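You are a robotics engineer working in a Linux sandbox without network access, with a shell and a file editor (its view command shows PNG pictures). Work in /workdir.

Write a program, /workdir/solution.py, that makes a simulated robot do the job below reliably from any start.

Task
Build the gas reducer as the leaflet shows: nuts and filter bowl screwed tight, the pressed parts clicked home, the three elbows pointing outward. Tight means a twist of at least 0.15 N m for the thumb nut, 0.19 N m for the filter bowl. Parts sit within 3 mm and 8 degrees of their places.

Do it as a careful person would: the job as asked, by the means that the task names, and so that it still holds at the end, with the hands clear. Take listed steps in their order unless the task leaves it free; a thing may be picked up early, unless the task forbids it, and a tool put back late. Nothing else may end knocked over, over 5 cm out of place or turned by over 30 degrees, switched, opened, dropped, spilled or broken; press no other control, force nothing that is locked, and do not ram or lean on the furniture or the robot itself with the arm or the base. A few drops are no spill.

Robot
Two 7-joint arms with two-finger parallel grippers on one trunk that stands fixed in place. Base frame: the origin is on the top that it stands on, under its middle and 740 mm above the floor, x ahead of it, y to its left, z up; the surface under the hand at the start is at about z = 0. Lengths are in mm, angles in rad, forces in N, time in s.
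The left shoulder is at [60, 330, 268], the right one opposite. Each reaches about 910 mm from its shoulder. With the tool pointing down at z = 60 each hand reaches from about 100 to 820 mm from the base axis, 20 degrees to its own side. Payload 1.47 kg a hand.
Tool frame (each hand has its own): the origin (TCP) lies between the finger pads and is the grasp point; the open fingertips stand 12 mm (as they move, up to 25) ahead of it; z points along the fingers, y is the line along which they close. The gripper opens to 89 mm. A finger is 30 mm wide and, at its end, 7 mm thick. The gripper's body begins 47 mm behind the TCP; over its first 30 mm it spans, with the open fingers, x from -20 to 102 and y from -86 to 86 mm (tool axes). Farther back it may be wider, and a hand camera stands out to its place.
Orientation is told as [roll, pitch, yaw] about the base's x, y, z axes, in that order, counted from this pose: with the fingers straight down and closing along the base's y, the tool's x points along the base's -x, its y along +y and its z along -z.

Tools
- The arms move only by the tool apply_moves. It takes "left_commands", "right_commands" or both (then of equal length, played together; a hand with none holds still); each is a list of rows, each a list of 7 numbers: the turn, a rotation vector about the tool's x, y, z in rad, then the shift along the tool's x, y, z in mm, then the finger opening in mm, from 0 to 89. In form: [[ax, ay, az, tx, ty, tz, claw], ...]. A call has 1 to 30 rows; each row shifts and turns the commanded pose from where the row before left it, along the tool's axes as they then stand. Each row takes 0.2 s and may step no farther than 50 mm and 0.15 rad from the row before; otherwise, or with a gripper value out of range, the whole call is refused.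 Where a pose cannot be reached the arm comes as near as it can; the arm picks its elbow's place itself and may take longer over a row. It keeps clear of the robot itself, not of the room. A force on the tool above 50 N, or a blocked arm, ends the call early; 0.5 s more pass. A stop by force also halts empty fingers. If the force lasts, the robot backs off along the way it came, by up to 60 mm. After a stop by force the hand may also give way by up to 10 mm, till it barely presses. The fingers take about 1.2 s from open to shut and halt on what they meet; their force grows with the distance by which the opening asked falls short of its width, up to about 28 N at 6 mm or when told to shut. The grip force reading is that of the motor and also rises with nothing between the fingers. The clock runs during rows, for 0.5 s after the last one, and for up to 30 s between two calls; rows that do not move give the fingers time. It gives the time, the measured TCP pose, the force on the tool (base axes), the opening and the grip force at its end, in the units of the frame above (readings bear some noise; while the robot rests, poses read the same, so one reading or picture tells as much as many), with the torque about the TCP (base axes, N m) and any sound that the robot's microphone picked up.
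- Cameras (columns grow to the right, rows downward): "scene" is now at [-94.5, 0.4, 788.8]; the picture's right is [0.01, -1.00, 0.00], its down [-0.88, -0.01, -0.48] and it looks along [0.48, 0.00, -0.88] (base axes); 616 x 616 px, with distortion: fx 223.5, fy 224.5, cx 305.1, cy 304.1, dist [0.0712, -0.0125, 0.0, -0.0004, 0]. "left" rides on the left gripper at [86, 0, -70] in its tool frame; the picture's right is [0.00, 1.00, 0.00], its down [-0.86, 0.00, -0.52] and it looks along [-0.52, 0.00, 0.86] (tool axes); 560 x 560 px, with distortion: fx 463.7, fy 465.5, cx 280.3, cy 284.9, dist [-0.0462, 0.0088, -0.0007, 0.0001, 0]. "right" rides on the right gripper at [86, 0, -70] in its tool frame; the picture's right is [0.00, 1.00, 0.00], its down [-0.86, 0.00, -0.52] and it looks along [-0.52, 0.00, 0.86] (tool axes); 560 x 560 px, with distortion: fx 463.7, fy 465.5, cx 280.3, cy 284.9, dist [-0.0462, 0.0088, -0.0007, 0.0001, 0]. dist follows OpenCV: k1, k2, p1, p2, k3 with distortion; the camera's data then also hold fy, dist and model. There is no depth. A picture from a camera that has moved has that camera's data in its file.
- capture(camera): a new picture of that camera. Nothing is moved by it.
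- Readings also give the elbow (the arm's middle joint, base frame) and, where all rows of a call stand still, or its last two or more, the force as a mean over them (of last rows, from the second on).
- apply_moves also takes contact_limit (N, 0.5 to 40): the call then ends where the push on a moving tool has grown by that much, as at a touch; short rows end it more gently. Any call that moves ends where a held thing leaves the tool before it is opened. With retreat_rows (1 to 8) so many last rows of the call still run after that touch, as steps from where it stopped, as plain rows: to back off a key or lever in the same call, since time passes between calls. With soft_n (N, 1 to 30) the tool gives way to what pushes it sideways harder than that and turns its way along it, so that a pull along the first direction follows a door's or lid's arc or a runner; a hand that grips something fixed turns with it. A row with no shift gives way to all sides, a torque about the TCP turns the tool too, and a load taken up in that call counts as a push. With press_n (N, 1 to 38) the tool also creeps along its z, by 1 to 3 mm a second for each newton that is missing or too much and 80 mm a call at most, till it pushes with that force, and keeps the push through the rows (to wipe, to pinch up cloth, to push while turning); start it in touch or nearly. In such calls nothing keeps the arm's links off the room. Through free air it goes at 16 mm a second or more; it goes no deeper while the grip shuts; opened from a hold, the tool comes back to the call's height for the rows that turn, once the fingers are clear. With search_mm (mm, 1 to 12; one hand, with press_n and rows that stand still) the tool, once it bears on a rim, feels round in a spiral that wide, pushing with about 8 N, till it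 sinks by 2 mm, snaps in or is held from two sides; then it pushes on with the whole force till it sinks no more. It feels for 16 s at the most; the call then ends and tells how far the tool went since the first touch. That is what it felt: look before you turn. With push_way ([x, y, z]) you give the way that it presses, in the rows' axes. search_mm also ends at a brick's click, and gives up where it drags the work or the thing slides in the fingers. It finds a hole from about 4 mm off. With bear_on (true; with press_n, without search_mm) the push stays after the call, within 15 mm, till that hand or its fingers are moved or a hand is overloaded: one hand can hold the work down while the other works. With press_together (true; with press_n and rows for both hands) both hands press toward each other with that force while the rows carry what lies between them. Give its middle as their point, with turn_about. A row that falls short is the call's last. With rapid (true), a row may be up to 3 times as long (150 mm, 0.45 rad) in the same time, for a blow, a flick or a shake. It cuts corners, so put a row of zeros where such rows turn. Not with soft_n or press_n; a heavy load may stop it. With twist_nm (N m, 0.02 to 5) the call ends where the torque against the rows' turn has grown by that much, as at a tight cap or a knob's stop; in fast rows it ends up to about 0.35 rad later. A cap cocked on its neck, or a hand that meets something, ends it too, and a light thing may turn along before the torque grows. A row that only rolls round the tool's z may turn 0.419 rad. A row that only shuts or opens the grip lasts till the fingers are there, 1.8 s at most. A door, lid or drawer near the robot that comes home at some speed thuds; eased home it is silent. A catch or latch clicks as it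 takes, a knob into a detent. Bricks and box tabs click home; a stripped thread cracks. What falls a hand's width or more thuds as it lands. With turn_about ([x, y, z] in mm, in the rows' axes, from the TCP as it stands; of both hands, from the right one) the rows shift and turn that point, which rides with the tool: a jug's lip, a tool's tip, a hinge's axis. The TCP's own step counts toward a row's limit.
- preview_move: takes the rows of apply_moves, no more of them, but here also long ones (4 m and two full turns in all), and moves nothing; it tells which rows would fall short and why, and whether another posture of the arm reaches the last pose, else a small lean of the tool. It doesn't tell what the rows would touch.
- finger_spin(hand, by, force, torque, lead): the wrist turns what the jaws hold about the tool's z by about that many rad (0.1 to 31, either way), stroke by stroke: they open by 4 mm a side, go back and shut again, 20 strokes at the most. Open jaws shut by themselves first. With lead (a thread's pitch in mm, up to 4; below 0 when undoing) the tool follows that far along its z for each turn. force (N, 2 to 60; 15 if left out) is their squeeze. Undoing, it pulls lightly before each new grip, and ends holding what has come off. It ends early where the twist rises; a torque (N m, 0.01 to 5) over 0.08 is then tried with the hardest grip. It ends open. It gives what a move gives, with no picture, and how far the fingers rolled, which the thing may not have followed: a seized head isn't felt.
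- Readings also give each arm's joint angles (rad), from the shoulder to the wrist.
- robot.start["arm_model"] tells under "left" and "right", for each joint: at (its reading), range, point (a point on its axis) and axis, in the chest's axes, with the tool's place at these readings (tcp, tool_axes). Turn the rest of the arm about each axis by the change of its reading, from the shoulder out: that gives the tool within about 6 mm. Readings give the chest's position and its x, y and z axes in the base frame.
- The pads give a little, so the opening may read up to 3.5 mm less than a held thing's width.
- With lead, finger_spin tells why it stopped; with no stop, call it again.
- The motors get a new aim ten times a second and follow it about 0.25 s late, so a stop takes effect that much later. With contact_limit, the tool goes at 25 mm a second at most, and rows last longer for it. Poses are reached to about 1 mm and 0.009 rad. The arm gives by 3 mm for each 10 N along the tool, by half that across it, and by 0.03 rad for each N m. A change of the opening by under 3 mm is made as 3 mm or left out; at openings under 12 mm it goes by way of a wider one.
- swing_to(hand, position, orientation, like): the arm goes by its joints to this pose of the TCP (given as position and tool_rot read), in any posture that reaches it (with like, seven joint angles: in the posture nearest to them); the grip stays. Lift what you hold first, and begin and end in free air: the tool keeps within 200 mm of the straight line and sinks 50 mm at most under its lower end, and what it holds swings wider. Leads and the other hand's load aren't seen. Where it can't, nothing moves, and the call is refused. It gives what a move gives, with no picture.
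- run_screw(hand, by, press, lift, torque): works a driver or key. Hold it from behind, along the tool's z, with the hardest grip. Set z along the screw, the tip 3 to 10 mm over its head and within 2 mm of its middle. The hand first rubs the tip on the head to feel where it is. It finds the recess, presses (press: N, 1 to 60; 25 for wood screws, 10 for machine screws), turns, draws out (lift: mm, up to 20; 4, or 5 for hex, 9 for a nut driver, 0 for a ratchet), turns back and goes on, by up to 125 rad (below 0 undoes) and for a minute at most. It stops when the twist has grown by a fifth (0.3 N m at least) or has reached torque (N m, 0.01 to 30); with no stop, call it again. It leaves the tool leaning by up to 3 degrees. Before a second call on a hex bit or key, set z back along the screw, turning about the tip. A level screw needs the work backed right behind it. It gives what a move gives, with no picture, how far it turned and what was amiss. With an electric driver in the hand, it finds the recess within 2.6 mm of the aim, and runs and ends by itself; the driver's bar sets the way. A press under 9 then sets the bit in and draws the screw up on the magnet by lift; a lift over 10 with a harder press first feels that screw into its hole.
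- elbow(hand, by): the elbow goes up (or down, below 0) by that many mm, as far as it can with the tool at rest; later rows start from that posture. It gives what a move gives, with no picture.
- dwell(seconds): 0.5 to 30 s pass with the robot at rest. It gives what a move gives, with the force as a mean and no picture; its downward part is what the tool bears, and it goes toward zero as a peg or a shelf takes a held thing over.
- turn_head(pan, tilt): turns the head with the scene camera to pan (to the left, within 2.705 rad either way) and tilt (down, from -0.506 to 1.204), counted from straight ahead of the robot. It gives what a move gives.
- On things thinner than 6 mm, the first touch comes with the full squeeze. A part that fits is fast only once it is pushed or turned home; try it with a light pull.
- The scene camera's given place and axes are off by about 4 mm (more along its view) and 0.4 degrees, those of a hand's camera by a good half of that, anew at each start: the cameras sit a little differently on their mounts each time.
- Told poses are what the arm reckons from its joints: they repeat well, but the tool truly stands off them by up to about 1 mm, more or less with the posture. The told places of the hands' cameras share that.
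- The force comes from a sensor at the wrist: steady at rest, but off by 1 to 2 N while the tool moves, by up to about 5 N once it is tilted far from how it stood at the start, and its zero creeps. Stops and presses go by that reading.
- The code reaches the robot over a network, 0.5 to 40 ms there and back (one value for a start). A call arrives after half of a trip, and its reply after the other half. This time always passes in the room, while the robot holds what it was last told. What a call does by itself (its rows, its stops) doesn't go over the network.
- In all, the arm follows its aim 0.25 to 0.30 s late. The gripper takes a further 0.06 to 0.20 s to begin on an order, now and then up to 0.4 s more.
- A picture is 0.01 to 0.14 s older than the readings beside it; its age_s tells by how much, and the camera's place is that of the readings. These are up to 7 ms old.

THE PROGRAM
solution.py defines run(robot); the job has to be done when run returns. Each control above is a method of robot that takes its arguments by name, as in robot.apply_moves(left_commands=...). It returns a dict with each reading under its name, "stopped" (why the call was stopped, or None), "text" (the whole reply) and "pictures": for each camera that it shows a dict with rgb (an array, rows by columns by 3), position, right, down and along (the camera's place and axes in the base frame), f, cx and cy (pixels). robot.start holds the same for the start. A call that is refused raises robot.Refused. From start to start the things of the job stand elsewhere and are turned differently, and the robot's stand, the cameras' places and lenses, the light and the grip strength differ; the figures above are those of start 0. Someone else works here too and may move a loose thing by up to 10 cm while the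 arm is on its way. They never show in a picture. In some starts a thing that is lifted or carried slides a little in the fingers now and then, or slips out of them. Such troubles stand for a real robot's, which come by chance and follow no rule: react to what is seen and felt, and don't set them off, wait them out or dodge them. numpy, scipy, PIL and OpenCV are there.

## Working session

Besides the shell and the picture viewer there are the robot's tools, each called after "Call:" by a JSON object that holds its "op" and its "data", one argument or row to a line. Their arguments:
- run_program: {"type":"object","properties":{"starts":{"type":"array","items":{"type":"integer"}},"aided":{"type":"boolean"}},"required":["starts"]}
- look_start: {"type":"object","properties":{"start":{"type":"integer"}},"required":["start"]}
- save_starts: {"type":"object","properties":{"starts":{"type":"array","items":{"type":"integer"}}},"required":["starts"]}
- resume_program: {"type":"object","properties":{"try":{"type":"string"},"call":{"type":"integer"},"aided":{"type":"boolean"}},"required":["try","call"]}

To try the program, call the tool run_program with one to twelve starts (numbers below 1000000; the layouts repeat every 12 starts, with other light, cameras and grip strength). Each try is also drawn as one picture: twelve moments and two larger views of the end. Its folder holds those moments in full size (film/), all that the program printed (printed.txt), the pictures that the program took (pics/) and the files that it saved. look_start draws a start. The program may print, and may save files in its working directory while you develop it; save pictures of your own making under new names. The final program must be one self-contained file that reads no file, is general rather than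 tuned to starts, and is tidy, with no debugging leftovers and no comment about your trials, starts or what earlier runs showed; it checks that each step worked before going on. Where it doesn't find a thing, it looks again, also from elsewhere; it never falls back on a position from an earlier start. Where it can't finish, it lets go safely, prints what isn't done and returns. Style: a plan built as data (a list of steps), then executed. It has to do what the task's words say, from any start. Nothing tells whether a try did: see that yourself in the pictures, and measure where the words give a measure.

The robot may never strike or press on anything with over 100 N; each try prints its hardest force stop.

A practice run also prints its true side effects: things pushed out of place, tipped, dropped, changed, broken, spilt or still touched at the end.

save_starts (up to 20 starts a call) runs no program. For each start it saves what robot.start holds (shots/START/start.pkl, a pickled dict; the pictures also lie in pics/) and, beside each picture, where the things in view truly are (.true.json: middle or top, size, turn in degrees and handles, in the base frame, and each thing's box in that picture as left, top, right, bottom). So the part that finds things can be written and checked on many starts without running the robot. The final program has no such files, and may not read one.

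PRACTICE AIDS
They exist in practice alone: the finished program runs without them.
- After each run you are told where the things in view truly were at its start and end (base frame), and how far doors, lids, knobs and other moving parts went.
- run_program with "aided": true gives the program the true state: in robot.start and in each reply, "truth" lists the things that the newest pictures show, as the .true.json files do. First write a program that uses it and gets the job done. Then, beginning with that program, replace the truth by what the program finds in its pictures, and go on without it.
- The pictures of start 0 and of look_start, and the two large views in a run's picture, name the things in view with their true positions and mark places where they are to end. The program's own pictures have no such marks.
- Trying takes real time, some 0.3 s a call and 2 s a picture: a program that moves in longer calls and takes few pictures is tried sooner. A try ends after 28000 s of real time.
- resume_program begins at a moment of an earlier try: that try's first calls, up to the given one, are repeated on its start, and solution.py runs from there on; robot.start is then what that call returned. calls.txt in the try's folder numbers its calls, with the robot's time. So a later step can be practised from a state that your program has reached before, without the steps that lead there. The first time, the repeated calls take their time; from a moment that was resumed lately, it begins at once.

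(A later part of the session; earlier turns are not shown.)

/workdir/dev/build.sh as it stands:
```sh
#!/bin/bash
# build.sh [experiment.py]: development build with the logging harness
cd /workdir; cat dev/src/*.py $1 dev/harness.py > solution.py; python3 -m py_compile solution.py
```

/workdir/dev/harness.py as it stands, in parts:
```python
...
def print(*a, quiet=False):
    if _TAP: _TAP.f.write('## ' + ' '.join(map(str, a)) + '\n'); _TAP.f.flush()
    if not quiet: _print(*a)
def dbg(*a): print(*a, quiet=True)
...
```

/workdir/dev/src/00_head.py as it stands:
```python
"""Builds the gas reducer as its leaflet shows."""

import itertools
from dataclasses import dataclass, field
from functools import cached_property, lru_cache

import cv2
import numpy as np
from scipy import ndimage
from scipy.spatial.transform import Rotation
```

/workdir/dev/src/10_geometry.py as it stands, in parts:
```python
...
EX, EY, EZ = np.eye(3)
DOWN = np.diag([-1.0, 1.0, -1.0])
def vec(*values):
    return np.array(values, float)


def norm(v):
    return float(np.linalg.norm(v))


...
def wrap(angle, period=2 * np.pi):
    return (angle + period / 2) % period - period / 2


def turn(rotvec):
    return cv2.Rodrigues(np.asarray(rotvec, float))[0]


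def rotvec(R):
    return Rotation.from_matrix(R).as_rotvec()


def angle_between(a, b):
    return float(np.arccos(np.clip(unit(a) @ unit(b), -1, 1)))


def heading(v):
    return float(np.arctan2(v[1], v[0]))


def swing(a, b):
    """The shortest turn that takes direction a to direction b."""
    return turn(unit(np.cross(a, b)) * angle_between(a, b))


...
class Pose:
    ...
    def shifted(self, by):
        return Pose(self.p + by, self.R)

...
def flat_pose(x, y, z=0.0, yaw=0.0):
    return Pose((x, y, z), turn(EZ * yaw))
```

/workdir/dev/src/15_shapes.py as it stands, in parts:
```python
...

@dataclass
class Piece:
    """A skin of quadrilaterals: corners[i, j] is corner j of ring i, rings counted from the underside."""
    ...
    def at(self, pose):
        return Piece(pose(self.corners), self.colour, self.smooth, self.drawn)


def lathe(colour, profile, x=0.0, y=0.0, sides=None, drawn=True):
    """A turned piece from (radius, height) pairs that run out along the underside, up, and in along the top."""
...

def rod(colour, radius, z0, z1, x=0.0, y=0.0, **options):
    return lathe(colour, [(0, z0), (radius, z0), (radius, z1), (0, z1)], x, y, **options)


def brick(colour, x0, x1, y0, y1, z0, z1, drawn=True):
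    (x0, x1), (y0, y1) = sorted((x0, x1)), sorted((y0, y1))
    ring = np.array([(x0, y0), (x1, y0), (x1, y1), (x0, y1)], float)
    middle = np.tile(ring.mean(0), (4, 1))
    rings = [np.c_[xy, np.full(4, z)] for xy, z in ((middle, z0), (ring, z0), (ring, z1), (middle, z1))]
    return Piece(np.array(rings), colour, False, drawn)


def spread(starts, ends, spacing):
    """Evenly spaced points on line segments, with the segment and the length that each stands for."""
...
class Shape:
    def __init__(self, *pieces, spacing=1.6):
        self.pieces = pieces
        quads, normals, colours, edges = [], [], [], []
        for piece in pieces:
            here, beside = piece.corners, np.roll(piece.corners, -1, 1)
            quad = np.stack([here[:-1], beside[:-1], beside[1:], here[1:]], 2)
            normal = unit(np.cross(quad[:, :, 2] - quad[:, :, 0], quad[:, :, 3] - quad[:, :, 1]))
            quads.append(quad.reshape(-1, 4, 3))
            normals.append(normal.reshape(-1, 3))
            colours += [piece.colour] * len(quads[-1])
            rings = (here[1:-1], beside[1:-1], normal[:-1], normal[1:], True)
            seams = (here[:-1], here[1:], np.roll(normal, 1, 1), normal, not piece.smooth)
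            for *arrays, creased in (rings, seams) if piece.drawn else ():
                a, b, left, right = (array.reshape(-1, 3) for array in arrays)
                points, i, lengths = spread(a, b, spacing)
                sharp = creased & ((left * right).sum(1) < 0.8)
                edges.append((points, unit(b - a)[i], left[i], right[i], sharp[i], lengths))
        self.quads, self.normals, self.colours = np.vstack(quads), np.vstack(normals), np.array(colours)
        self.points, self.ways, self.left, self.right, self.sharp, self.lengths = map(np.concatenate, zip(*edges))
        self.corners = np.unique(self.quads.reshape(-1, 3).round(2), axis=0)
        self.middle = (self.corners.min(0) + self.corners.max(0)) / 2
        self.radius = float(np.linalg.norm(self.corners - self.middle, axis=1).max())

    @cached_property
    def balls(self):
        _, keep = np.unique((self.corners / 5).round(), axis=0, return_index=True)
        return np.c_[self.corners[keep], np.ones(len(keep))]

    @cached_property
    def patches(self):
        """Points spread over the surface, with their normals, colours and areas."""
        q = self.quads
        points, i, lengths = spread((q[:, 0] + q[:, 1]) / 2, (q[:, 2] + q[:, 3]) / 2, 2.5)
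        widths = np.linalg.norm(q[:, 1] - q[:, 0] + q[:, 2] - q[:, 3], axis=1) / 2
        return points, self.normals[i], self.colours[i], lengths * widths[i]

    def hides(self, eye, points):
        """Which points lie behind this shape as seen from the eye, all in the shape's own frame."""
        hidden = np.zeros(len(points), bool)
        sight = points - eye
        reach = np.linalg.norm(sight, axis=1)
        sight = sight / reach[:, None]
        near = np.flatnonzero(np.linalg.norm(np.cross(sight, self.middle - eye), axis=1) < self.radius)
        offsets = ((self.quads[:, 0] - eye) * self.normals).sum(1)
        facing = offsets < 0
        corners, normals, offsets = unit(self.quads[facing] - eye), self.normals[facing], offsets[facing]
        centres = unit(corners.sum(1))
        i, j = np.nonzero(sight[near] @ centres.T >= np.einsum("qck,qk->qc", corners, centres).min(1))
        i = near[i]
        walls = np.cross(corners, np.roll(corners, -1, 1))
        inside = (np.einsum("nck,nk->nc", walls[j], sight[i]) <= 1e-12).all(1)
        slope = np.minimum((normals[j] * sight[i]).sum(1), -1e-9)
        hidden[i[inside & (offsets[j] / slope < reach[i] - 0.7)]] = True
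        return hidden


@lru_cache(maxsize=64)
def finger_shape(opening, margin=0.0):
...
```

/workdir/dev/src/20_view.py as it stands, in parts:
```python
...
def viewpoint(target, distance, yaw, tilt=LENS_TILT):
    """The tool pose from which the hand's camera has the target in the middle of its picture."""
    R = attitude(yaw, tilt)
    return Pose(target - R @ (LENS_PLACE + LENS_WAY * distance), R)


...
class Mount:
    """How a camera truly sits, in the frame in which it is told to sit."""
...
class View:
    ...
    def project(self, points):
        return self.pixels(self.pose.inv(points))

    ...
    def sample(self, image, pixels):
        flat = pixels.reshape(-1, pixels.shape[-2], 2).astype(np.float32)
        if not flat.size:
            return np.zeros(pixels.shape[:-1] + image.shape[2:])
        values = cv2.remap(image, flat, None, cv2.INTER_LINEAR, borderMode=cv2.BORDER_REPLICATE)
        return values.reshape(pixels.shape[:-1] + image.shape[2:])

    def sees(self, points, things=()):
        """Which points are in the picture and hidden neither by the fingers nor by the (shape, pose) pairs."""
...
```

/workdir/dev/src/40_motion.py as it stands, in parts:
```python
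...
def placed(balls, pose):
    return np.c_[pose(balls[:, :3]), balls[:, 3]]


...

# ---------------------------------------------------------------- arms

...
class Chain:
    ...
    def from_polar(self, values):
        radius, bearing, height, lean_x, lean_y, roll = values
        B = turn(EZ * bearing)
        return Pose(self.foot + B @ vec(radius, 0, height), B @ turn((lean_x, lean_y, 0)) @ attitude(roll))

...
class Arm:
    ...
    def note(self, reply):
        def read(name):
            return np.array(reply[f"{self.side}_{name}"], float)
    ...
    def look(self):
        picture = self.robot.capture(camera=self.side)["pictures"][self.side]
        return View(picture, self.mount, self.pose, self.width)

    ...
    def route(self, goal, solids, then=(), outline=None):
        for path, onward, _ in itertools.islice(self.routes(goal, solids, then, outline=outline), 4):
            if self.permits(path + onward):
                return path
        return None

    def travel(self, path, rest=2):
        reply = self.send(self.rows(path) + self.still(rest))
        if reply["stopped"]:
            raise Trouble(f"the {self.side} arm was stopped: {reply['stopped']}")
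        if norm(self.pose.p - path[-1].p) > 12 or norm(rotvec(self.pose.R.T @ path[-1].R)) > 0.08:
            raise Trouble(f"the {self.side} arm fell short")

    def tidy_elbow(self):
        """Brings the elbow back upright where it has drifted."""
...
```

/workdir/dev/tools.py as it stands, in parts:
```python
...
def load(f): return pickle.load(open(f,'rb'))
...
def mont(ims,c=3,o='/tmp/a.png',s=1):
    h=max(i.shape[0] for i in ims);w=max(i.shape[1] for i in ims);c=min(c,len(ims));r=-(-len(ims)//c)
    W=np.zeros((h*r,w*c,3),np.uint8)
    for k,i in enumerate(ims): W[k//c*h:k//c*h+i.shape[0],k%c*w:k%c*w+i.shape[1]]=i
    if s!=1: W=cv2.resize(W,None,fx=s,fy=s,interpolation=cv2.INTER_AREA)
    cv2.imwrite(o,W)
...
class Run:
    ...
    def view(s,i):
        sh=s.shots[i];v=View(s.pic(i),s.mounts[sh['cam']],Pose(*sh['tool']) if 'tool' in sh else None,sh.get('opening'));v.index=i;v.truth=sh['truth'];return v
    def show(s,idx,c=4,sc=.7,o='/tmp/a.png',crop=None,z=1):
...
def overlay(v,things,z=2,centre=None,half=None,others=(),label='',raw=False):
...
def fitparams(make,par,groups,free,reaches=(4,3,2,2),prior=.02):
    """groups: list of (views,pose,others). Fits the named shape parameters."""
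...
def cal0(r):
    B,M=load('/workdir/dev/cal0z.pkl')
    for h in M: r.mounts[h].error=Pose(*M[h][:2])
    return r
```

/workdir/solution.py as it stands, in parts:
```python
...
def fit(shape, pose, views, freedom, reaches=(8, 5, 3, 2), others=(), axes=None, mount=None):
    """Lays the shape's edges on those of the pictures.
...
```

View /tmp/a.png

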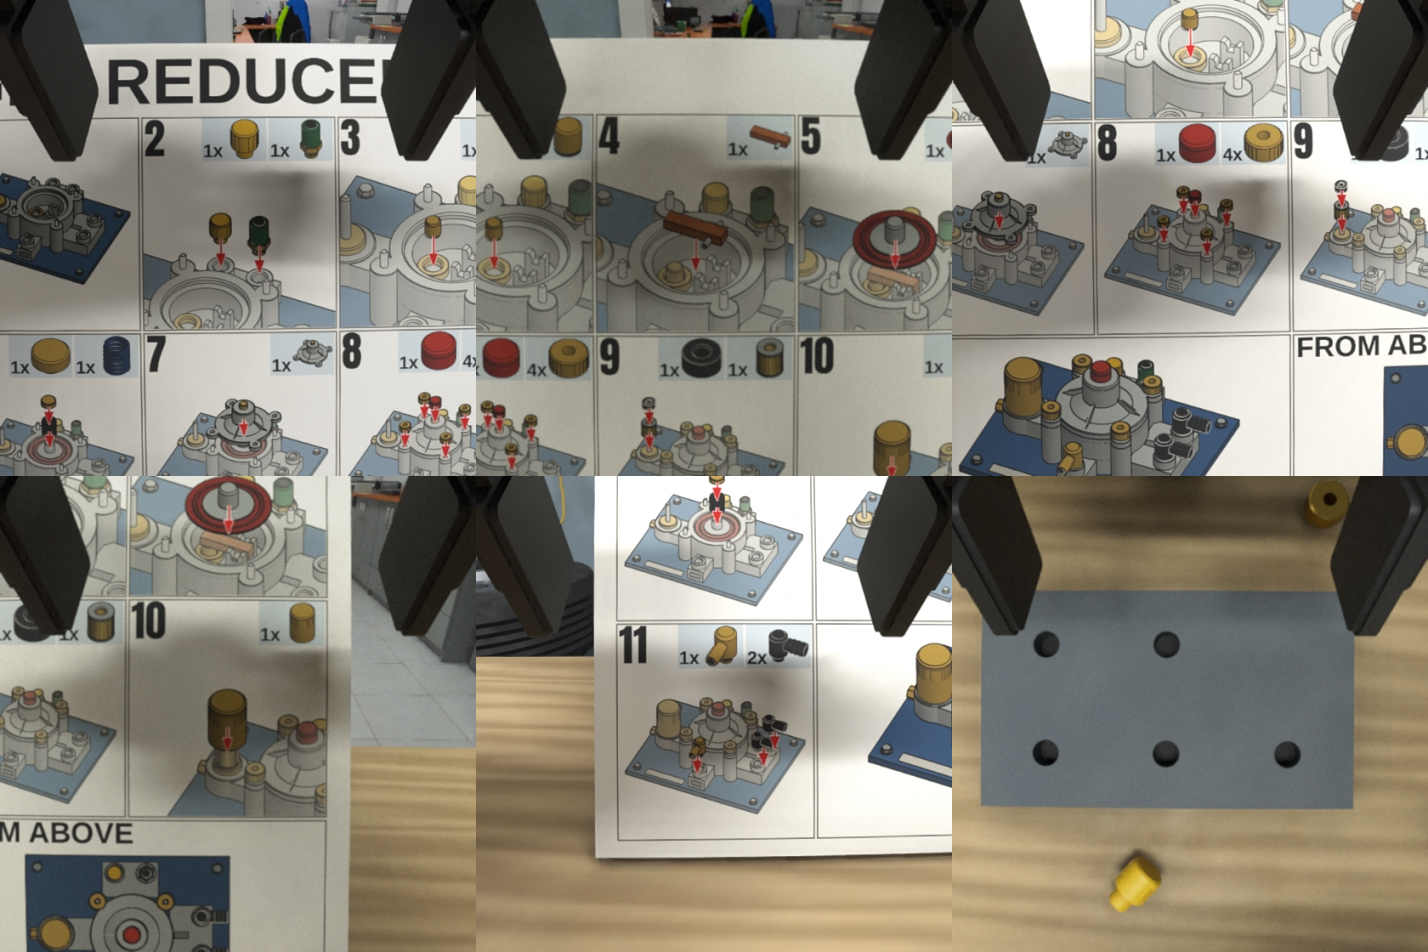

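```bash
cd /workdir; python3 - <<'E'
import re
p='dev/src/15_shapes.py';s=open(p).read()
a=s.index('    @cached_property\n    def balls');b=s.index('    def hides')
s=s[:a]+'''    @cached_property
    def patches(self):
        """Points spread over the surface, with their normals, colours and areas."""
        a, b, c, d = self.quads.transpose(1, 0, 2)
        low, high = (a + b) / 2, (c + d) / 2
        middles, strip, heights = spread(low, high, self.spacing)
        share = np.linalg.norm(middles - low[strip], axis=1) / np.linalg.norm(high - low, axis=1)[strip]
        starts, ends = (u[strip] + (v - u)[strip] * share[:, None] for u, v in ((a, d), (b, c)))
        points, row, widths = spread(starts, ends, self.spacing)
        return points, self.normals[strip[row]], self.colours[strip[row]], widths * heights[row]

    def thinned(self, spacing):
        points = np.r_[self.corners, self.points, self.patches[0]]
        return points[np.unique((points / spacing).round(), axis=0, return_index=True)[1]]

    @cached_property
    def balls(self):
        points = self.thinned(5)
        return np.c_[points, np.zeros(len(points))]

    @cached_property
    def tree(self):
        return cKDTree(self.thinned(1.5))

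    @cached_property
    def weight_centre(self):
        points, _, _, areas = self.patches
        return np.average(points, 0, areas)

    def resting(self, R, xy, floor=0.0):
        """The pose, turned by R, that has the middle over xy and the lowest point on the floor."""
        return Pose((*(xy[:2] - (R @ self.middle)[:2]), floor - (self.corners @ R[2]).min()), R)

'''+s[b:]
s=s.replace("self.pieces = pieces\n","self.spacing = spacing\n")
s=s.replace('''def rod(colour, radius, z0, z1, x=0.0, y=0.0, **options):
    return lathe(colour, [(0, z0), (radius, z0), (radius, z1), (0, z1)], x, y, **options)
''','''def rod(colour, radius, z0, z1, x=0.0, y=0.0, bevel=0.0, **options):
    edge = [(radius, z1 - bevel), (radius - bevel, z1)] if bevel else [(radius, z1)]
    return lathe(colour, [(0, z0), (radius, z0), *edge, (0, z1)], x, y, **options)


def tube(colour, inner, outer, z0, z1, x=0.0, y=0.0):
    half = (z0 + z1) / 2
    return lathe(colour, [(inner, half), (inner, z0), (outer, z0), (outer, z1), (inner, z1), (inner, half)], x, y)
''')
open(p,'w').write(s)
p='dev/src/00_head.py';s=open(p).read()
s=s.replace("from scipy.spatial.transform","from scipy.spatial import ConvexHull, cKDTree\nfrom scipy.spatial.transform");open(p,'w').write(s)
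p='dev/src/40_motion.py';s=open(p).read()
a=s.index('@dataclass\nclass Solid');b=s.index('# ---------------------------------------------------------------- arms')
s=s[:a]+'''def placed(balls, *poses):
    return np.vstack([np.c_[pose(balls[:, :3]), balls[:, 3]] for pose in poses])


def clearance(balls, things, enough=20.0):
    """The least gap between the balls and any of the (shape, pose) pairs, counted up to enough."""
    gap = enough
    for shape, pose in things:
        local = (balls[:, :3] - pose.p) @ pose.R
        near = (np.abs(local - shape.middle) - shape.half).max(1) < balls[:, 3] + gap
        if near.any():
            distances, _ = shape.tree.query(local[near], distance_upper_bound=balls[near, 3].max() + gap)
            gap = min(gap, float((distances - balls[near, 3]).min()))
    return gap


def lowest(balls):
    return float((balls[:, 2] - balls[:, 3]).min())


'''+s[b:]
open(p,'w').write(s)
p='dev/src/15_shapes.py';s=open(p).read()
s=s.replace("        self.radius = float(","        self.half = self.corners.max(0) - self.middle\n        self.radius = float(");open(p,'w').write(s)
E
cat > dev/src/30_models.py <<'E'
# ---------------------------------------------------------------- what stands on the table

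# The body's frame: origin on the table under the middle of its rim, x toward the leaflet, y toward the filter.
STUDS = [(38.8, 38.8), (-38.8, -38.8), (-38.8, 38.8), (38.8, -38.8)]
INLET_PORT, SENSOR_PORT, GAS_PORT = (71.75, 18.8), (71.75, -18.8), (-71.7, 0.0)
WATER_PORTS = [(21.9, -79.6), (-21.9, -79.6)]
VALVE_SEAT, FORKS, FILTER_POST = (0.0, 16.9), (0.0, -12.0), (0.0, 87.4)
PLATE_TOP, PORT_TOP, RIM_TOP = 6.4, 40.8, 58.5

BODY = Shape(
    brick("blue", -91.5, 91.5, -111.4, 121.3, 0, PLATE_TOP),
    *(rod("grey", 8, PLATE_TOP, 12, x, y, drawn=False) for x in (-79, 79) for y in (-99, 109)),
    rod("grey", 44, PLATE_TOP, 29.5, drawn=False),
    lathe("grey", [(0, 30), (47.65, 30), (47.65, RIM_TOP), (38.2, RIM_TOP), (36.7, 57), (36.7, 53.75),
                   (30.7, 53.75), (30.7, 30.1), (0, 30.1)]),
    *(rod("grey", 10.35, PLATE_TOP, RIM_TOP, *stud) for stud in STUDS),
    *(rod("grey", 2.9, RIM_TOP, 72, *stud, bevel=1) for stud in STUDS),
    *(brick("grey", 7.05 * side, 12.9 * side, -19.9, -4.1, 30.1, 45.8, drawn=False) for side in (-1, 1)),
    *(brick("grey", 7.05 * side, 12.9 * side, y, y + 3.4, 45.8, 52.6) for side in (-1, 1) for y in (-19.9, -7.5)),
    lathe("brass", [(11.85, 30.1), (11.85, 35.7), (7.7, 35.7), (6.45, 34.2), (6.45, 30.1)], *VALVE_SEAT),
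    *(lathe("grey", [(11.15, 29), (11.15, PORT_TOP), (7.15, PORT_TOP), (5.85, 39.2), (5.85, 29)], *port)
      for port in (INLET_PORT, SENSOR_PORT, GAS_PORT, *WATER_PORTS)),
    *(brick("grey", *sides, PLATE_TOP, 29, drawn=False) for sides in
      ((-34.35, 34.35, -91.5, -35), (-83.2, -35, -12.7, 12.7), (35, 84.7, -30.9, 30.9), (-18.4, 18.4, 35, 87.4))),
    brick("brass", -8, 8, 107, 119, 10, 26, drawn=False),
    rod("grey", 20.95, PLATE_TOP, 32, *FILTER_POST),
    rod("brass", 14.6, 32, 37.8, *FILTER_POST, bevel=1),
    rod("grey", 3.75, 37.8, 75.5, *FILTER_POST, bevel=1.3),
    spacing=3)

BLOCK_TOP = 15.0
BLOCK_HOLES = [(-25, 55), (25, 55), (-25, 0), (25, 0), (-25, -55)]
BLOCK = Shape(brick("slate", -50, 50, -85, 85, 0, BLOCK_TOP),
              *(lathe("slate", [(8, BLOCK_TOP), (6, BLOCK_TOP), (6, 5)], *hole) for hole in BLOCK_HOLES), spacing=3)

LEAFLET_LEAN = Pose(R=turn(EY * np.radians(30)))
LEAFLET = Shape(brick("white", 0, 3, -210, 210, 0, 300).at(LEAFLET_LEAN), spacing=7)

ARM_FOOT = Shape(rod("white", 66, 0, 20), rod("white", 52, 20, 320), spacing=8)
HEAD_POLE = Shape(rod("grey", 60, 0, 20), rod("grey", 35, 20, 700), spacing=8)

ALONG_X, ALONG_Y = turn(EY * np.pi / 2), turn(EX * np.pi / 2)


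def stem(colour):
    return lathe(colour, [(0, 0), (4.3, 0), (5.4, 1.1), (5.4, 9)])


def elbow(colour, barb):
    return Shape(stem(colour), rod(colour, 9.1, 9, 32.9, bevel=2.2),
                 rod(colour, barb, 6, 30.2, bevel=0.8).at(Pose((0, 0, 22.8), ALONG_X)))


def rib(angle):
    corners = brick("grey", 18, 44, -1.3, 1.3, 6.3, 8).corners
    corners[2:, :, 2] += (44 - corners[2:, :, 0]) * 0.55
    return Piece(corners, "grey", False, False).at(flat_pose(0, 0, 0, angle))


@dataclass
class Pinch:
    """Where the pads may close on a part: round its middle, along way (or any way across a round part)."""
    middle: tuple
    width: float
    depth: float  # how far the pads may reach past the middle
    way: tuple = None


@dataclass(eq=False)
class Kind:
    """A sort of part. Its frame is that of the assembly: z up, origin in the middle of the underside."""
    name: str
    shape: Shape
    pinches: list
    folds: int = 0  # how often it looks the same in one turn about z; 0 for a round part

    @cached_property
    def rests(self):
        """The turns in which it can lie on a table, one for each steady side."""
        planes = ConvexHull(self.shape.corners).equations
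        centre = self.shape.weight_centre
        heights = -planes @ np.r_[centre, 1]
        feet = centre + planes[:, :3] * heights[:, None]
        steady = (np.c_[feet, np.ones(len(feet))] @ planes.T).max(1) < 0.01
        downs = []
        for down in planes[steady, :3][np.argsort(heights[steady])]:
            if self.folds != 1:
                down = turn(EZ * (wrap(heading(down), 2 * np.pi / (self.folds or 1e6)) - heading(down))) @ down
            if all(angle_between(down, other) > 0.5 for other in downs):
                downs.append(down)
        return [swing(down, -EZ) if down[2] < 0.9999 else DOWN for down in downs]


BUNG = Kind("inlet bung", Shape(stem("yellow"), rod("yellow", 8.75, 9, 24, bevel=1)), [Pinch((0, 0, 17), 17.5, 6.5)])
SENSOR = Kind("temperature sensor",
              Shape(stem("brass"), rod("brass", 8.6, 9, 15), rod("green", 7.8, 15, 34.8, bevel=1.2)),
              [Pinch((0, 0, 27), 15.6, 6.5)])
PIN = Kind("valve pin", Shape(rod("black", 5.85, 0, 2), rod("brass", 5.85, 2, 14.5, bevel=1)),
           [Pinch((0, 0, 11), 11.7, 4)])
LEVER = Kind("valve lever", Shape(brick("orange", -7.9, 36, -5.1, 5.1, 0, 7.5),
                                  rod("grey", 2.2, -13.8, 13.8).at(Pose((0, 0, 2.6), ALONG_Y))),
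             [Pinch((24, 0, 4.5), 10.2, 3.3, (0, 1, 0))], folds=1)
DIAPHRAGM = Kind("diaphragm", Shape(lathe("red", [(0, 0), (35.75, 0), (35.75, 2.2), (21.6, 2.2)]),
                                    rod("grey", 21.6, 2.2, 4), rod("grey", 8.35, 4, 22, bevel=1.5), spacing=2.2),
                 [Pinch((0, 0, 15), 16.7, 7)])
SPRING = Kind("main spring", Shape(tube("blue", 9.3, 12.15, 0, 29.7)), [Pinch((0, 0, 21), 24.3, 9)])
SPRING_SEAT = Kind("spring seat", Shape(rod("brass", 7.8, 0, 5), rod("brass", 12.4, 5, 14, bevel=1.1)),
                   [Pinch((0, 0, 10), 24.9, 4.5)])
COVER = Kind("cover", Shape(lathe("grey", [(0, 0), (46.8, 0), (46.8, 6.3), (31.7, 6.3), (18.6, 17), (18.6, 43),
                                           (17.6, 44), (0, 44)]), rod("brass", 6.8, 44, 53, bevel=1),
                            *(tube("grey", 3.45, 10.2, 0, 6.3, *stud) for stud in STUDS),
                            *(rib(quarter * np.pi / 2) for quarter in range(4)), spacing=2.2),
             [Pinch((0, 0, 33), 37.4, 12, way) for way in ((1, 1, 0), (1, -1, 0))], folds=4)
NUT = Kind("thumb nut", Shape(tube("brass", 3.1, 6.2, 0, 2.8), tube("brass", 3.1, 10, 2.8, 13.2)),
           [Pinch((0, 0, 9), 19.9, 5.5)])
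CAP = Kind("adjuster cap", Shape(lathe("red", [(0, 9), (7.2, 9), (7.2, 0), (10.3, 0), (10.3, 11.9), (9, 13.2),
                                               (0, 13.2)])), [Pinch((0, 0, 8), 20.7, 5.5)])
ELEMENT = Kind("filter element", Shape(tube("grey", 4.6, 11.8, 0, 1.5), lathe("brass", [(11.5, 1.5), (11.5, 24.5)]),
                                       tube("grey", 4.6, 11.8, 24.5, 26)), [Pinch((0, 0, 18), 23.8, 8)])
MAGNET = Kind("ring magnet", Shape(tube("black", 4.6, 10.4, 0, 10)), [Pinch((0, 0, 6), 20.7, 4.3)])
BOWL = Kind("filter bowl", Shape(lathe("brass", [(0, 46), (15.2, 46), (15.2, 0), (18.75, 0), (18.75, 48.1),
                                                 (16.85, 50), (0, 50)]), spacing=2.2), [Pinch((0, 0, 37), 37.5, 12)])
GAS_ELBOW, WATER_ELBOW = (
    Kind(name, elbow(colour, barb), [Pinch((0, 0, 24), 18.2, 10, (0, 1, 0)), Pinch((10.55, 0, 23.5), 39.3, 7, (1, 0, 0))],
         folds=1) for name, colour, barb in (("gas elbow", "brass", 5.35), ("water elbow", "black", 6.65)))


E
cat > /tmp/t.py <<'E'
exec(open('/workdir/dev/tools.py').read())
K=[v for v in list(globals().values()) if isinstance(v,Kind)]
for k in K: print(k.name,len(k.shape.patches[0]),[(R[2].round(2).tolist(),round(k.shape.resting(R,EZ)(k.shape.weight_centre)[2],1)) for R in k.rests])
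r=cal0(Run(4));r5=cal0(Run(5))
def make(h,a,b,hx,hy,hr): return Shape(brick("slate",-a,a,-b,b,0,h),*(lathe("slate",[(8,h),(hr,h),(hr,5)],x*hx,y*hy) for x,y in((-1,1),(1,1),(-1,0),(1,0),(-1,-1))),spacing=2)
par=dict(h=20,a=50,b=85,hx=25,hy=55,hr=6);pose=flat_pose(260,-250)
V=[v for v in [r.view(i) for i in range(10,20)]+[r5.view(i) for i in range(len(r5.shots)) if r5.shots[i]['cam']=='right'] if v.sees(pose(BLOCK.corners)).mean()>.3]+[View(load('runs/002_start0/block.pkl'),r.mounts['right'])]
pose=fit(make(**par),pose,V[-1:],(20,20,0,0,0,.05),(40,30,20,10)).pose
for re in((20,14),(12,8),(6,4),(3,2),(2,2)):
    f=fit(make(**par),pose,V,(20,20,0,0,0,.05),re);pose=f.pose;par=fitparams(make,par,[(V,pose,())],list(par) if re[0]<12 else ['h','a','b'],re)
print(par,pose.p,pose.yaw,f.score,len(V))
I=load(r5.dir+'/idx.pkl')
ims=[overlay(v,[(make(**par),pose)],1) for v in V[-3:-1]]
for k,K_,p in(('cover',COVER,flat_pose(482,302,0,np.radians(124))),):
    W=[r5.view(i) for i in I[k]['table']];f=fit(K_.shape,p,W,(4,4,0,0,0,.1));ims.append(overlay(W[1],[(K_.shape,f.pose)],1.6,f.pose((0,0,20)),175))
    c=W[1].project(f.pose([(0,0,20)]))[0].round()-175
    for q in range(4):
        for u in (W[1].project(f.pose(rib(q*np.pi/2).corners[2]))-c)*1.6: cv2.circle(ims[-1],(int(559-u[0]),int(559-u[1])),2,(0,0,255),-1)
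for k in('spring','sensor'):
    for i in I[k]['table'][:2 if k=='spring' else 1]: ims.append(overlay(r5.view(i),[(HEAD_POLE,Pose()),(ARM_FOOT,flat_pose(60,330)),(ARM_FOOT,flat_pose(60,-330))],1))
mont(ims,3,s=.9)
E
python3 /tmp/t.py
```

```text
inlet bung 696 [([-1.0, -0.0, 0.0], np.float64(8.8)), ([0.0, 0.0, -1.0], np.float64(10.6)), ([0.0, 0.0, 1.0], np.float64(13.4))]
temperature sensor 1080 [([-1.0, 0.0, -0.04], np.float64(8.5)), ([0.0, 0.0, -1.0], np.float64(17.3)), ([0.0, 0.0, 1.0], np.float64(17.5))]
valve pin 576 [([-1.0, 0.0, -0.0], np.float64(5.9)), ([0.0, 0.0, 1.0], np.float64(5.9)), ([0.0, 0.0, -1.0], np.float64(8.6))]
valve lever 1138 [([0.0, 0.0, 1.0], np.float64(3.5)), ([0.0, 0.0, -1.0], np.float64(4.0)), ([-0.25, -0.97, 0.0], np.float64(11.1)), ([-0.25, 0.97, 0.0], np.float64(11.1)), ([0.84, -0.55, 0.0], np.float64(18.9)), ([0.84, 0.55, 0.0], np.float64(18.9)), ([1.0, 0.0, 0.0], np.float64(19.2)), ([-1.0, 0.0, 0.0], np.float64(24.7))]
diaphragm 2952 [([0.0, 0.0, 1.0], np.float64(2.8)), ([0.0, 0.0, -1.0], np.float64(19.2)), ([-0.56, -0.0, -0.83], np.float64(19.7))]
main spring 1968 [([-1.0, 0.0, 0.0], np.float64(12.2)), ([0.0, 0.0, -1.0], np.float64(14.8)), ([0.0, 0.0, 1.0], np.float64(14.9))]
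spring seat 1032 [([0.0, 0.0, -1.0], np.float64(6.6)), ([0.0, 0.0, 1.0], np.float64(7.4)), ([-0.74, -0.0, 0.68], np.float64(10.8)), ([-1.0, 0.0, 0.0], np.float64(12.5))]
cover 6320 [([0.0, 0.0, 1.0], np.float64(10.2)), ([-0.77, 0.0, -0.64], np.float64(35.3)), ([-0.47, 0.41, -0.78], np.float64(37.4)), ([-0.47, -0.41, -0.78], np.float64(37.4)), ([0.0, 0.0, -1.0], np.float64(42.8))]
thumb nut 816 [([0.0, 0.0, -1.0], np.float64(6.5)), ([0.0, 0.0, 1.0], np.float64(6.7)), ([-1.0, 0.0, 0.0], np.float64(10.1))]
adjuster cap 840 [([0.0, 0.0, -1.0], np.float64(6.5)), ([0.0, 0.0, 1.0], np.float64(6.7)), ([-1.0, 0.0, 0.0], np.float64(10.4))]
filter element 1344 [([-1.0, 0.0, 0.0], np.float64(11.9)), ([0.0, 0.0, 1.0], np.float64(13.0)), ([0.0, 0.0, -1.0], np.float64(13.0))]
ring magnet 672 [([0.0, 0.0, -1.0], np.float64(5.0)), ([0.0, 0.0, 1.0], np.float64(5.0)), ([-1.0, -0.0, 0.0], np.float64(10.5))]
filter bowl 2928 [([-1.0, -0.0, -0.0], np.float64(18.8)), ([0.0, 0.0, -1.0], np.float64(23.3)), ([0.0, 0.0, 1.0], np.float64(26.7))]
gas elbow 1368 [([-0.13, -0.99, 0.0], np.float64(8.4)), ([-0.13, 0.99, 0.0], np.float64(8.4)), ([-0.21, -0.03, -0.98], np.float64(13.7)), ([0.99, 0.13, 0.0], np.float64(14.6)), ([0.7, -0.09, -0.71], np.float64(18.5)), ([-1.0, 0.0, 0.0], np.float64(24.7))]
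water elbow 1416 [([-0.08, 1.0, 0.0], np.float64(8.6)), ([-0.08, -1.0, 0.0], np.float64(8.6)), ([-0.15, 0.02, -0.99], np.float64(13.3)), ([0.99, 0.13, 0.0], np.float64(15.6)), ([0.7, -0.09, -0.71], np.float64(19.0)), ([-1.0, 0.0, 0.0], np.float64(23.6))]
{'h': 13.9, 'a': 51.58, 'b': 89.99, 'hx': 25.77, 'hy': 57.33, 'hr': 5.83} [ 264.15 -249.76    0.  ] -0.006614748065769671 0.628220352936591 15
```

View /tmp/a.png

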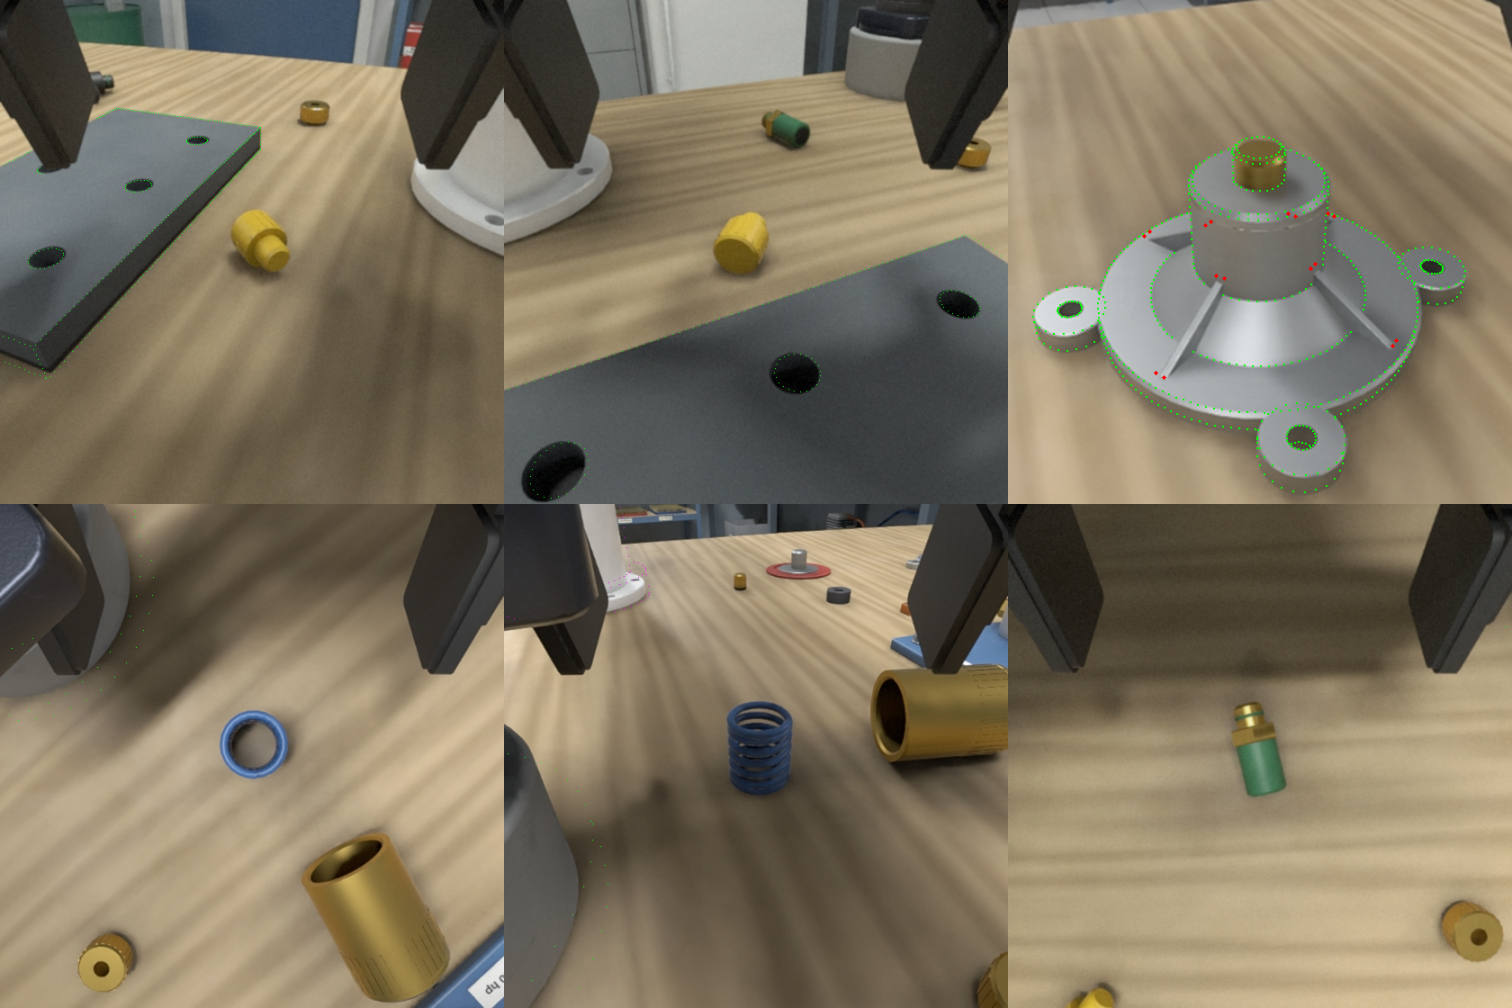

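```bash
cd /workdir; cat > /tmp/t.py <<'E'
exec(open('/workdir/dev/tools.py').read())
r5=cal0(Run(5));I=load(r5.dir+'/idx.pkl')
print({k:v['show'] for k,v in I.items()})
ims=[]
for k in('cover','lever','diaphragm','nut'):
    for i in I[k]['show'][-1:]:
        v=r5.view(i);H=Pose(*I[k]['holder'][:2]);ims.append(overlay(v,[],1.4 if k in('cover','diaphragm') else 2.8,H((0,0,30)),160 if k in('cover','diaphragm') else 80))
c=[(r5.view(i).sees(np.array([[0,0,z] for z in(0,40,80,120)]+[[50,y,z] for y in(-40,40) for z in(0,80)],float)).sum(),i) for i in range(len(r5.shots)) if r5.shots[i]['cam']!='scene']
for _,i in sorted(c)[-2:]: ims.append(overlay(r5.view(i),[(HEAD_POLE,Pose())],2,vec(0,0,60),112))
mont(ims,3)
E
python3 /tmp/t.py
```

```text
{'lever': [], 'diaphragm': [6, 7], 'spring': [12, 13], 'seat': [18, 19], 'cover': [24, 25], 'magnet': [30, 31], 'pin': [], 'bowl': [37, 38], 'element': [40, 41], 'nut': [46, 47], 'cap': [52, 53], 'water': [], 'gas': [], 'bung': [], 'sensor': []}
```

View /tmp/a.png

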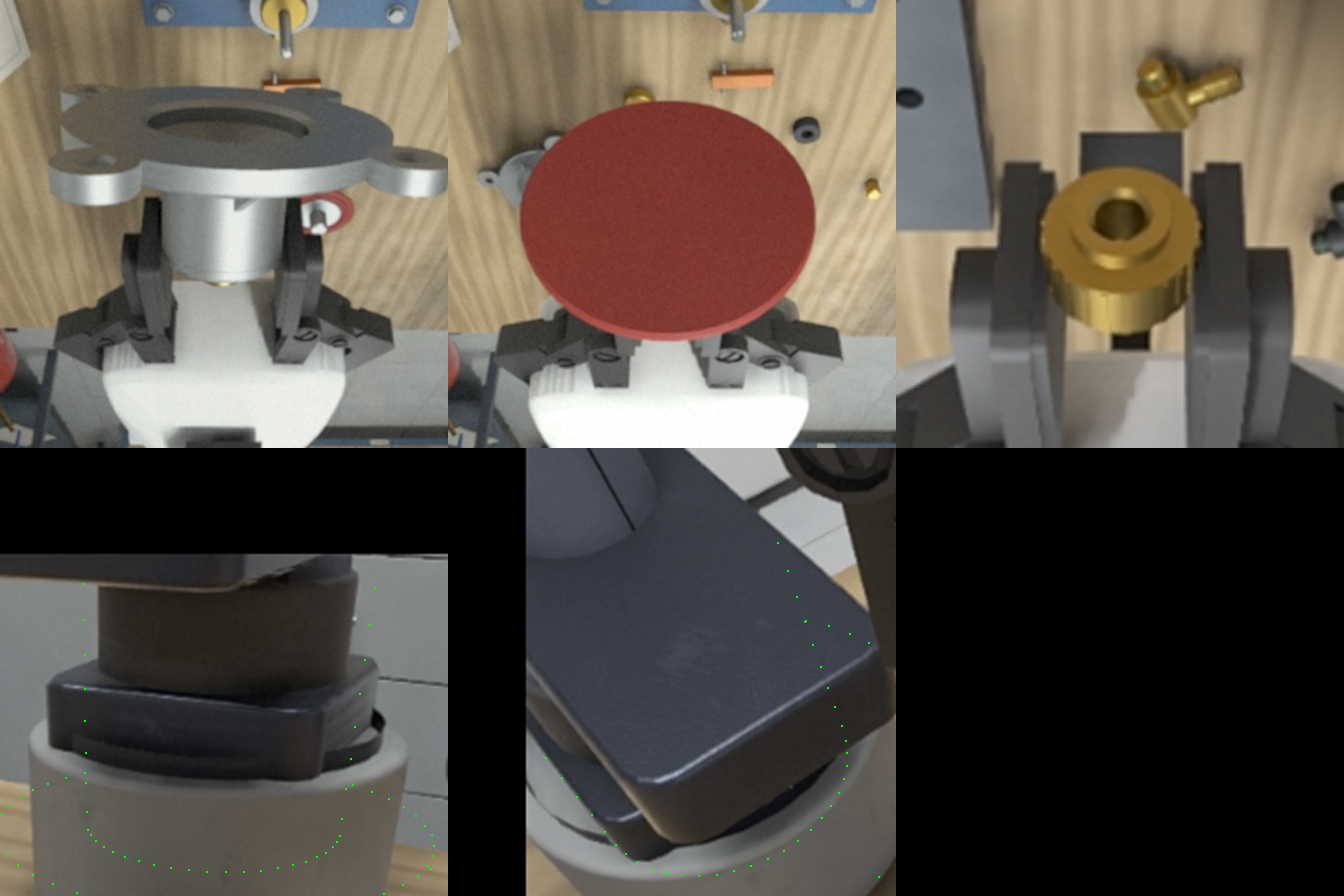

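```bash
cd /workdir; python3 - <<'E'
p='dev/src/30_models.py';s=open(p).read()
a=s.index('BLOCK_TOP = ');b=s.index('LEAFLET_LEAN = ')
s=s[:a]+'''BLOCK_TOP = 14.0
BLOCK_HOLES = [(25.8, 0), (-25.8, 0), (25.8, 57.3), (-25.8, 57.3), (-25.8, -57.3)]
BLOCK = Shape(brick("slate", -51.6, 51.6, -90, 90, 0, BLOCK_TOP),
              *(lathe("slate", [(8, BLOCK_TOP), (5.85, BLOCK_TOP), (5.85, 5)], *hole) for hole in BLOCK_HOLES),
              spacing=3)

'''+s[b:]
s=s.replace('''HEAD_POLE = Shape(rod("grey", 60, 0, 20), rod("grey", 35, 20, 700), spacing=8)''','''HEAD_POLE = Shape(rod("grey", 51, 0, 60), rod("slate", 32, 60, 700), brick("slate", 0, 74, -27, 27, 85, 120), spacing=6)''')
open(p,'w').write(s)
p='dev/src/40_motion.py';s=open(p).read()
s=s.replace('solids','things')
open(p,'w').write(s)
E
cat > dev/e4.py <<'E'
def run(robot):
    L,R=Arm(robot,'left'),Arm(robot,'right')
    things=[(HEAD_POLE,Pose()),(ARM_FOOT,Pose(L.chain.foot)),(ARM_FOOT,Pose(R.chain.foot))][:1]
    def go(a,goal,then=()):
        p=a.route(goal,things,then)
        if p is None: dbg('no route',a.side,goal.p); return False
        a.travel(p,3); return True
    def park(a): go(a,a.chain.from_polar((330,a.sign*1.2,310,0,0,np.pi))); a.tidy_elbow()
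    park(L);park(R)
    v=View(robot.capture(camera='scene')['pictures']['scene'],Mount())
    X,Y=np.meshgrid(np.arange(150,600,3.),np.arange(-450,450,3.),indexing='ij')
    c=v.sample(v.soft,v.project(np.stack([X,Y,X*0+6],-1)))+5
    m=ndimage.binary_closing(c[...,2]/c[...,0]>1.5,iterations=3);lab,n=ndimage.label(m);k=np.bincount(lab.ravel())[1:].argmax()+1
    (x,y),_,_=cv2.minAreaRect(np.c_[X[lab==k],Y[lab==k]].astype(np.float32));B=flat_pose(x,y-5)
    things+=[(BODY,B)]+[(LEAFLET,B.shifted((115,d,0))) for d in(-100,50)]
    out={}
    for a in(R,L):
        V=[];b=heading(B.p-a.chain.foot)
        for d,roll,tilt in((270,0,.546),(200,1.5*a.sign,0),(200,-1.6*a.sign,0)):
            if go(a,viewpoint(B((0,0,45)),d,b+np.pi+roll,tilt)): V.append(a.look())
        f=fit(BODY,B,V[:1],(10,10,0,0,0,.05),(20,12,7,4))
        f=fit(BODY,f.pose,V,(5,5,1,0,0,.03),(12,7,4,3,2,2),mount=a.mount);B=f.pose
        dbg(a.side,len(V),B.p,round(B.yaw,3),round(f.score,2),a.mount.error.p,rotvec(a.mount.error.R)*1000);out[a.side]=(B.p,B.R,[w.index for w in V],[])
        for x,y in((130,140),(430,130),(400,400),(430,660),(150,590)):
            t=vec(x,y*a.sign,0);b=heading(t-a.chain.foot)
            for tilt in(.546,.3,0):
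                if go(a,viewpoint(t,420,b+np.pi,tilt)): out[a.side][3].append(a.look().index);break
        if a is R: a.note(robot.elbow(hand=a.side,by=200))
        park(a)
    _pk.dump(out,open('idx.pkl','wb'))
E
dev/build.sh dev/e4.py
```

```text
(no output)
```

Call:
{"op": "run_program", "data": {
  "starts": [1],
  "aided": true
}}

```text
start 1: the program ran to its end; ended at 92 s after 62 calls; force stops 0; side effects: none; picture: runs/007_start1/film.png
truly, at the start (base frame, mm): valve pin middle [366.0, 371.0, 7.0], turned -64.0 degrees; valve lever middle [242.0, 648.0, 4.0], turned 41.0 degrees; diaphragm middle [392.0, 482.0, 11.0], turned 158.0 degrees; main spring middle [348.0, 571.0, 15.0], turned 10.0 degrees; spring seat middle [472.0, 268.0, 7.0], turned -164.0 degrees; reducer cover middle [257.0, 421.0, 27.0], turned -173.0 degrees; filter element middle [467.0, 200.0, 13.0], turned -158.0 degrees; ring magnet middle [469.0, 312.0, 5.0], turned -173.0 degrees; thumb nut middle [463.0, 42.0, 7.0], turned -22.0 degrees; thumb nut middle [478.0, -144.0, 7.0], turned -14.0 degrees; thumb nut middle [368.0, -21.0, 7.0], turned -154.0 degrees; adjuster cap middle [347.0, -214.0, 7.0], turned -1.0 degrees; filter bowl middle [446.0, 382.0, 19.0], turned 83.0 degrees; water elbow middle [153.0, 38.0, 9.0], turned 75.0 degrees; water elbow middle [359.0, -173.0, 9.0], turned -71.0 degrees; gas elbow middle [174.0, -197.0, 8.0], turned -6.0 degrees
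truly, at the end (base frame, mm): valve pin middle [366.0, 371.0, 7.0], turned -64.0 degrees; valve lever middle [242.0, 648.0, 4.0], turned 41.0 degrees; diaphragm middle [392.0, 482.0, 11.0], turned 158.0 degrees; main spring middle [348.0, 571.0, 15.0], turned 10.0 degrees; spring seat middle [472.0, 268.0, 7.0], turned -164.0 degrees; reducer cover middle [257.0, 421.0, 27.0], turned -173.0 degrees; filter element middle [467.0, 200.0, 13.0], turned -158.0 degrees; ring magnet middle [469.0, 312.0, 5.0], turned -173.0 degrees; thumb nut middle [463.0, 42.0, 7.0], turned -22.0 degrees; thumb nut middle [478.0, -144.0, 7.0], turned -14.0 degrees; thumb nut middle [368.0, -21.0, 7.0], turned -154.0 degrees; adjuster cap middle [347.0, -214.0, 7.0], turned -1.0 degrees; filter bowl middle [446.0, 382.0, 19.0], turned 83.0 degrees; water elbow middle [153.0, 38.0, 9.0], turned 75.0 degrees; water elbow middle [359.0, -173.0, 9.0], turned -71.0 degrees; gas elbow middle [174.0, -197.0, 8.0], turned -6.0 degrees
real 80s, in calls 78s, pictures 17
```

```bash
cd /workdir; grep -E "##|elbow \{|swing|short" runs/007_start1/log.txt | cut -c1-330; grep -B2 "elbow {" runs/007_start1/log.txt | head -1| cut -c1-250; cat > /tmp/t.py <<'E'
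exec(open('/workdir/dev/tools.py').read())
Run(7).show(range(17),6,.5)
E
python3 /tmp/t.py
```

```text
4 t10.7 swing_to {'hand':'left','position':[179.7,637.1,310.1],'orientation':[-0.004000000000000448,0.0020000000000000018,-1.9409999999999998],'like':[-1.1786943216456287,-0.5129605995610876,-0.013844291255225388,2.28423639784262,-0.011018700889444736,1.3682815680288256,0.012263438470274878]} -> [180.0,637.0,309.4] [-0.007,0.002
8 t21.1 swing_to {'hand':'right','position':[179.0,-637.6,310.4],'orientation':[0.0050000000000000044,0.0,1.9420000000000002],'like':[-1.1872843802173976,-0.5093725059399608,-0.008033238723458912,2.280621981001461,-0.009110521174527616,1.370298956107656,0.006883053501250911]} -> [178.8,-637.5,310.3] [0.003,-0.001,1.942] [0.1,-0.
## right 3 [347.89 143.65  -1.08] -0.011 0.19 [ 0.49  0.73 -3.22] [ 6.92 -2.23 -3.74]
## no route right [ 116.81 -175.7   315.52]
## no route right [ 137.53 -554.04  315.52]
## no route right [ 163.08 -627.72  315.29]
35 t57.3 elbow {'hand':'right','by':200} -> [193.2,-714.2,289.4] [-0.005,0.0,1.909] [0.1,0.0,-0.2] [-0.01,0.0,0.0] 88.7 0.1 q[-3.0,0.6,2.1,2.1,-0.5,1.4,0.5] right hand out of reach, approached as far as the arm can: row 1
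## no route right [ 179.41 -637.48  310.  ]
## left 3 [346.56 144.59  -0.83] -0.032 0.14 [ 0.44 -0.23 -0.22] [-2.76  1.05 -0.07]
## no route left [137.54 554.04 315.52]
62 t92.1 swing_to {'hand':'left','position':[179.6,638.1,309.9],'orientation':[0.0,0.0029999999999998916,-1.9409999999999998],'like':[-1.2126315477509735,-0.5106630634169435,0.009425512967451404,2.2833945602271273,0.004738811595499626,1.365805439311112,-0.004542223239265261]} -> [179.7,638.1,309.6] [-0.002,0.004,-1.939] [-0.1,0.
## real 80s, in calls 78s, pictures 17
33 t56.2 apply_moves {'right':(10,[-0.13,-0.55,0.49,-57.79,218.28,9.4],88.7)} -> [193.4,-713.9,288.8] [-0.005,0.002,1.909] [-0.1,0.0,0.0] [-0.01,-0.01,0.0] 88.7 0.1 q[-2.8,0.9,2.1,2.1,-0.7,1.6,0.6] 
```

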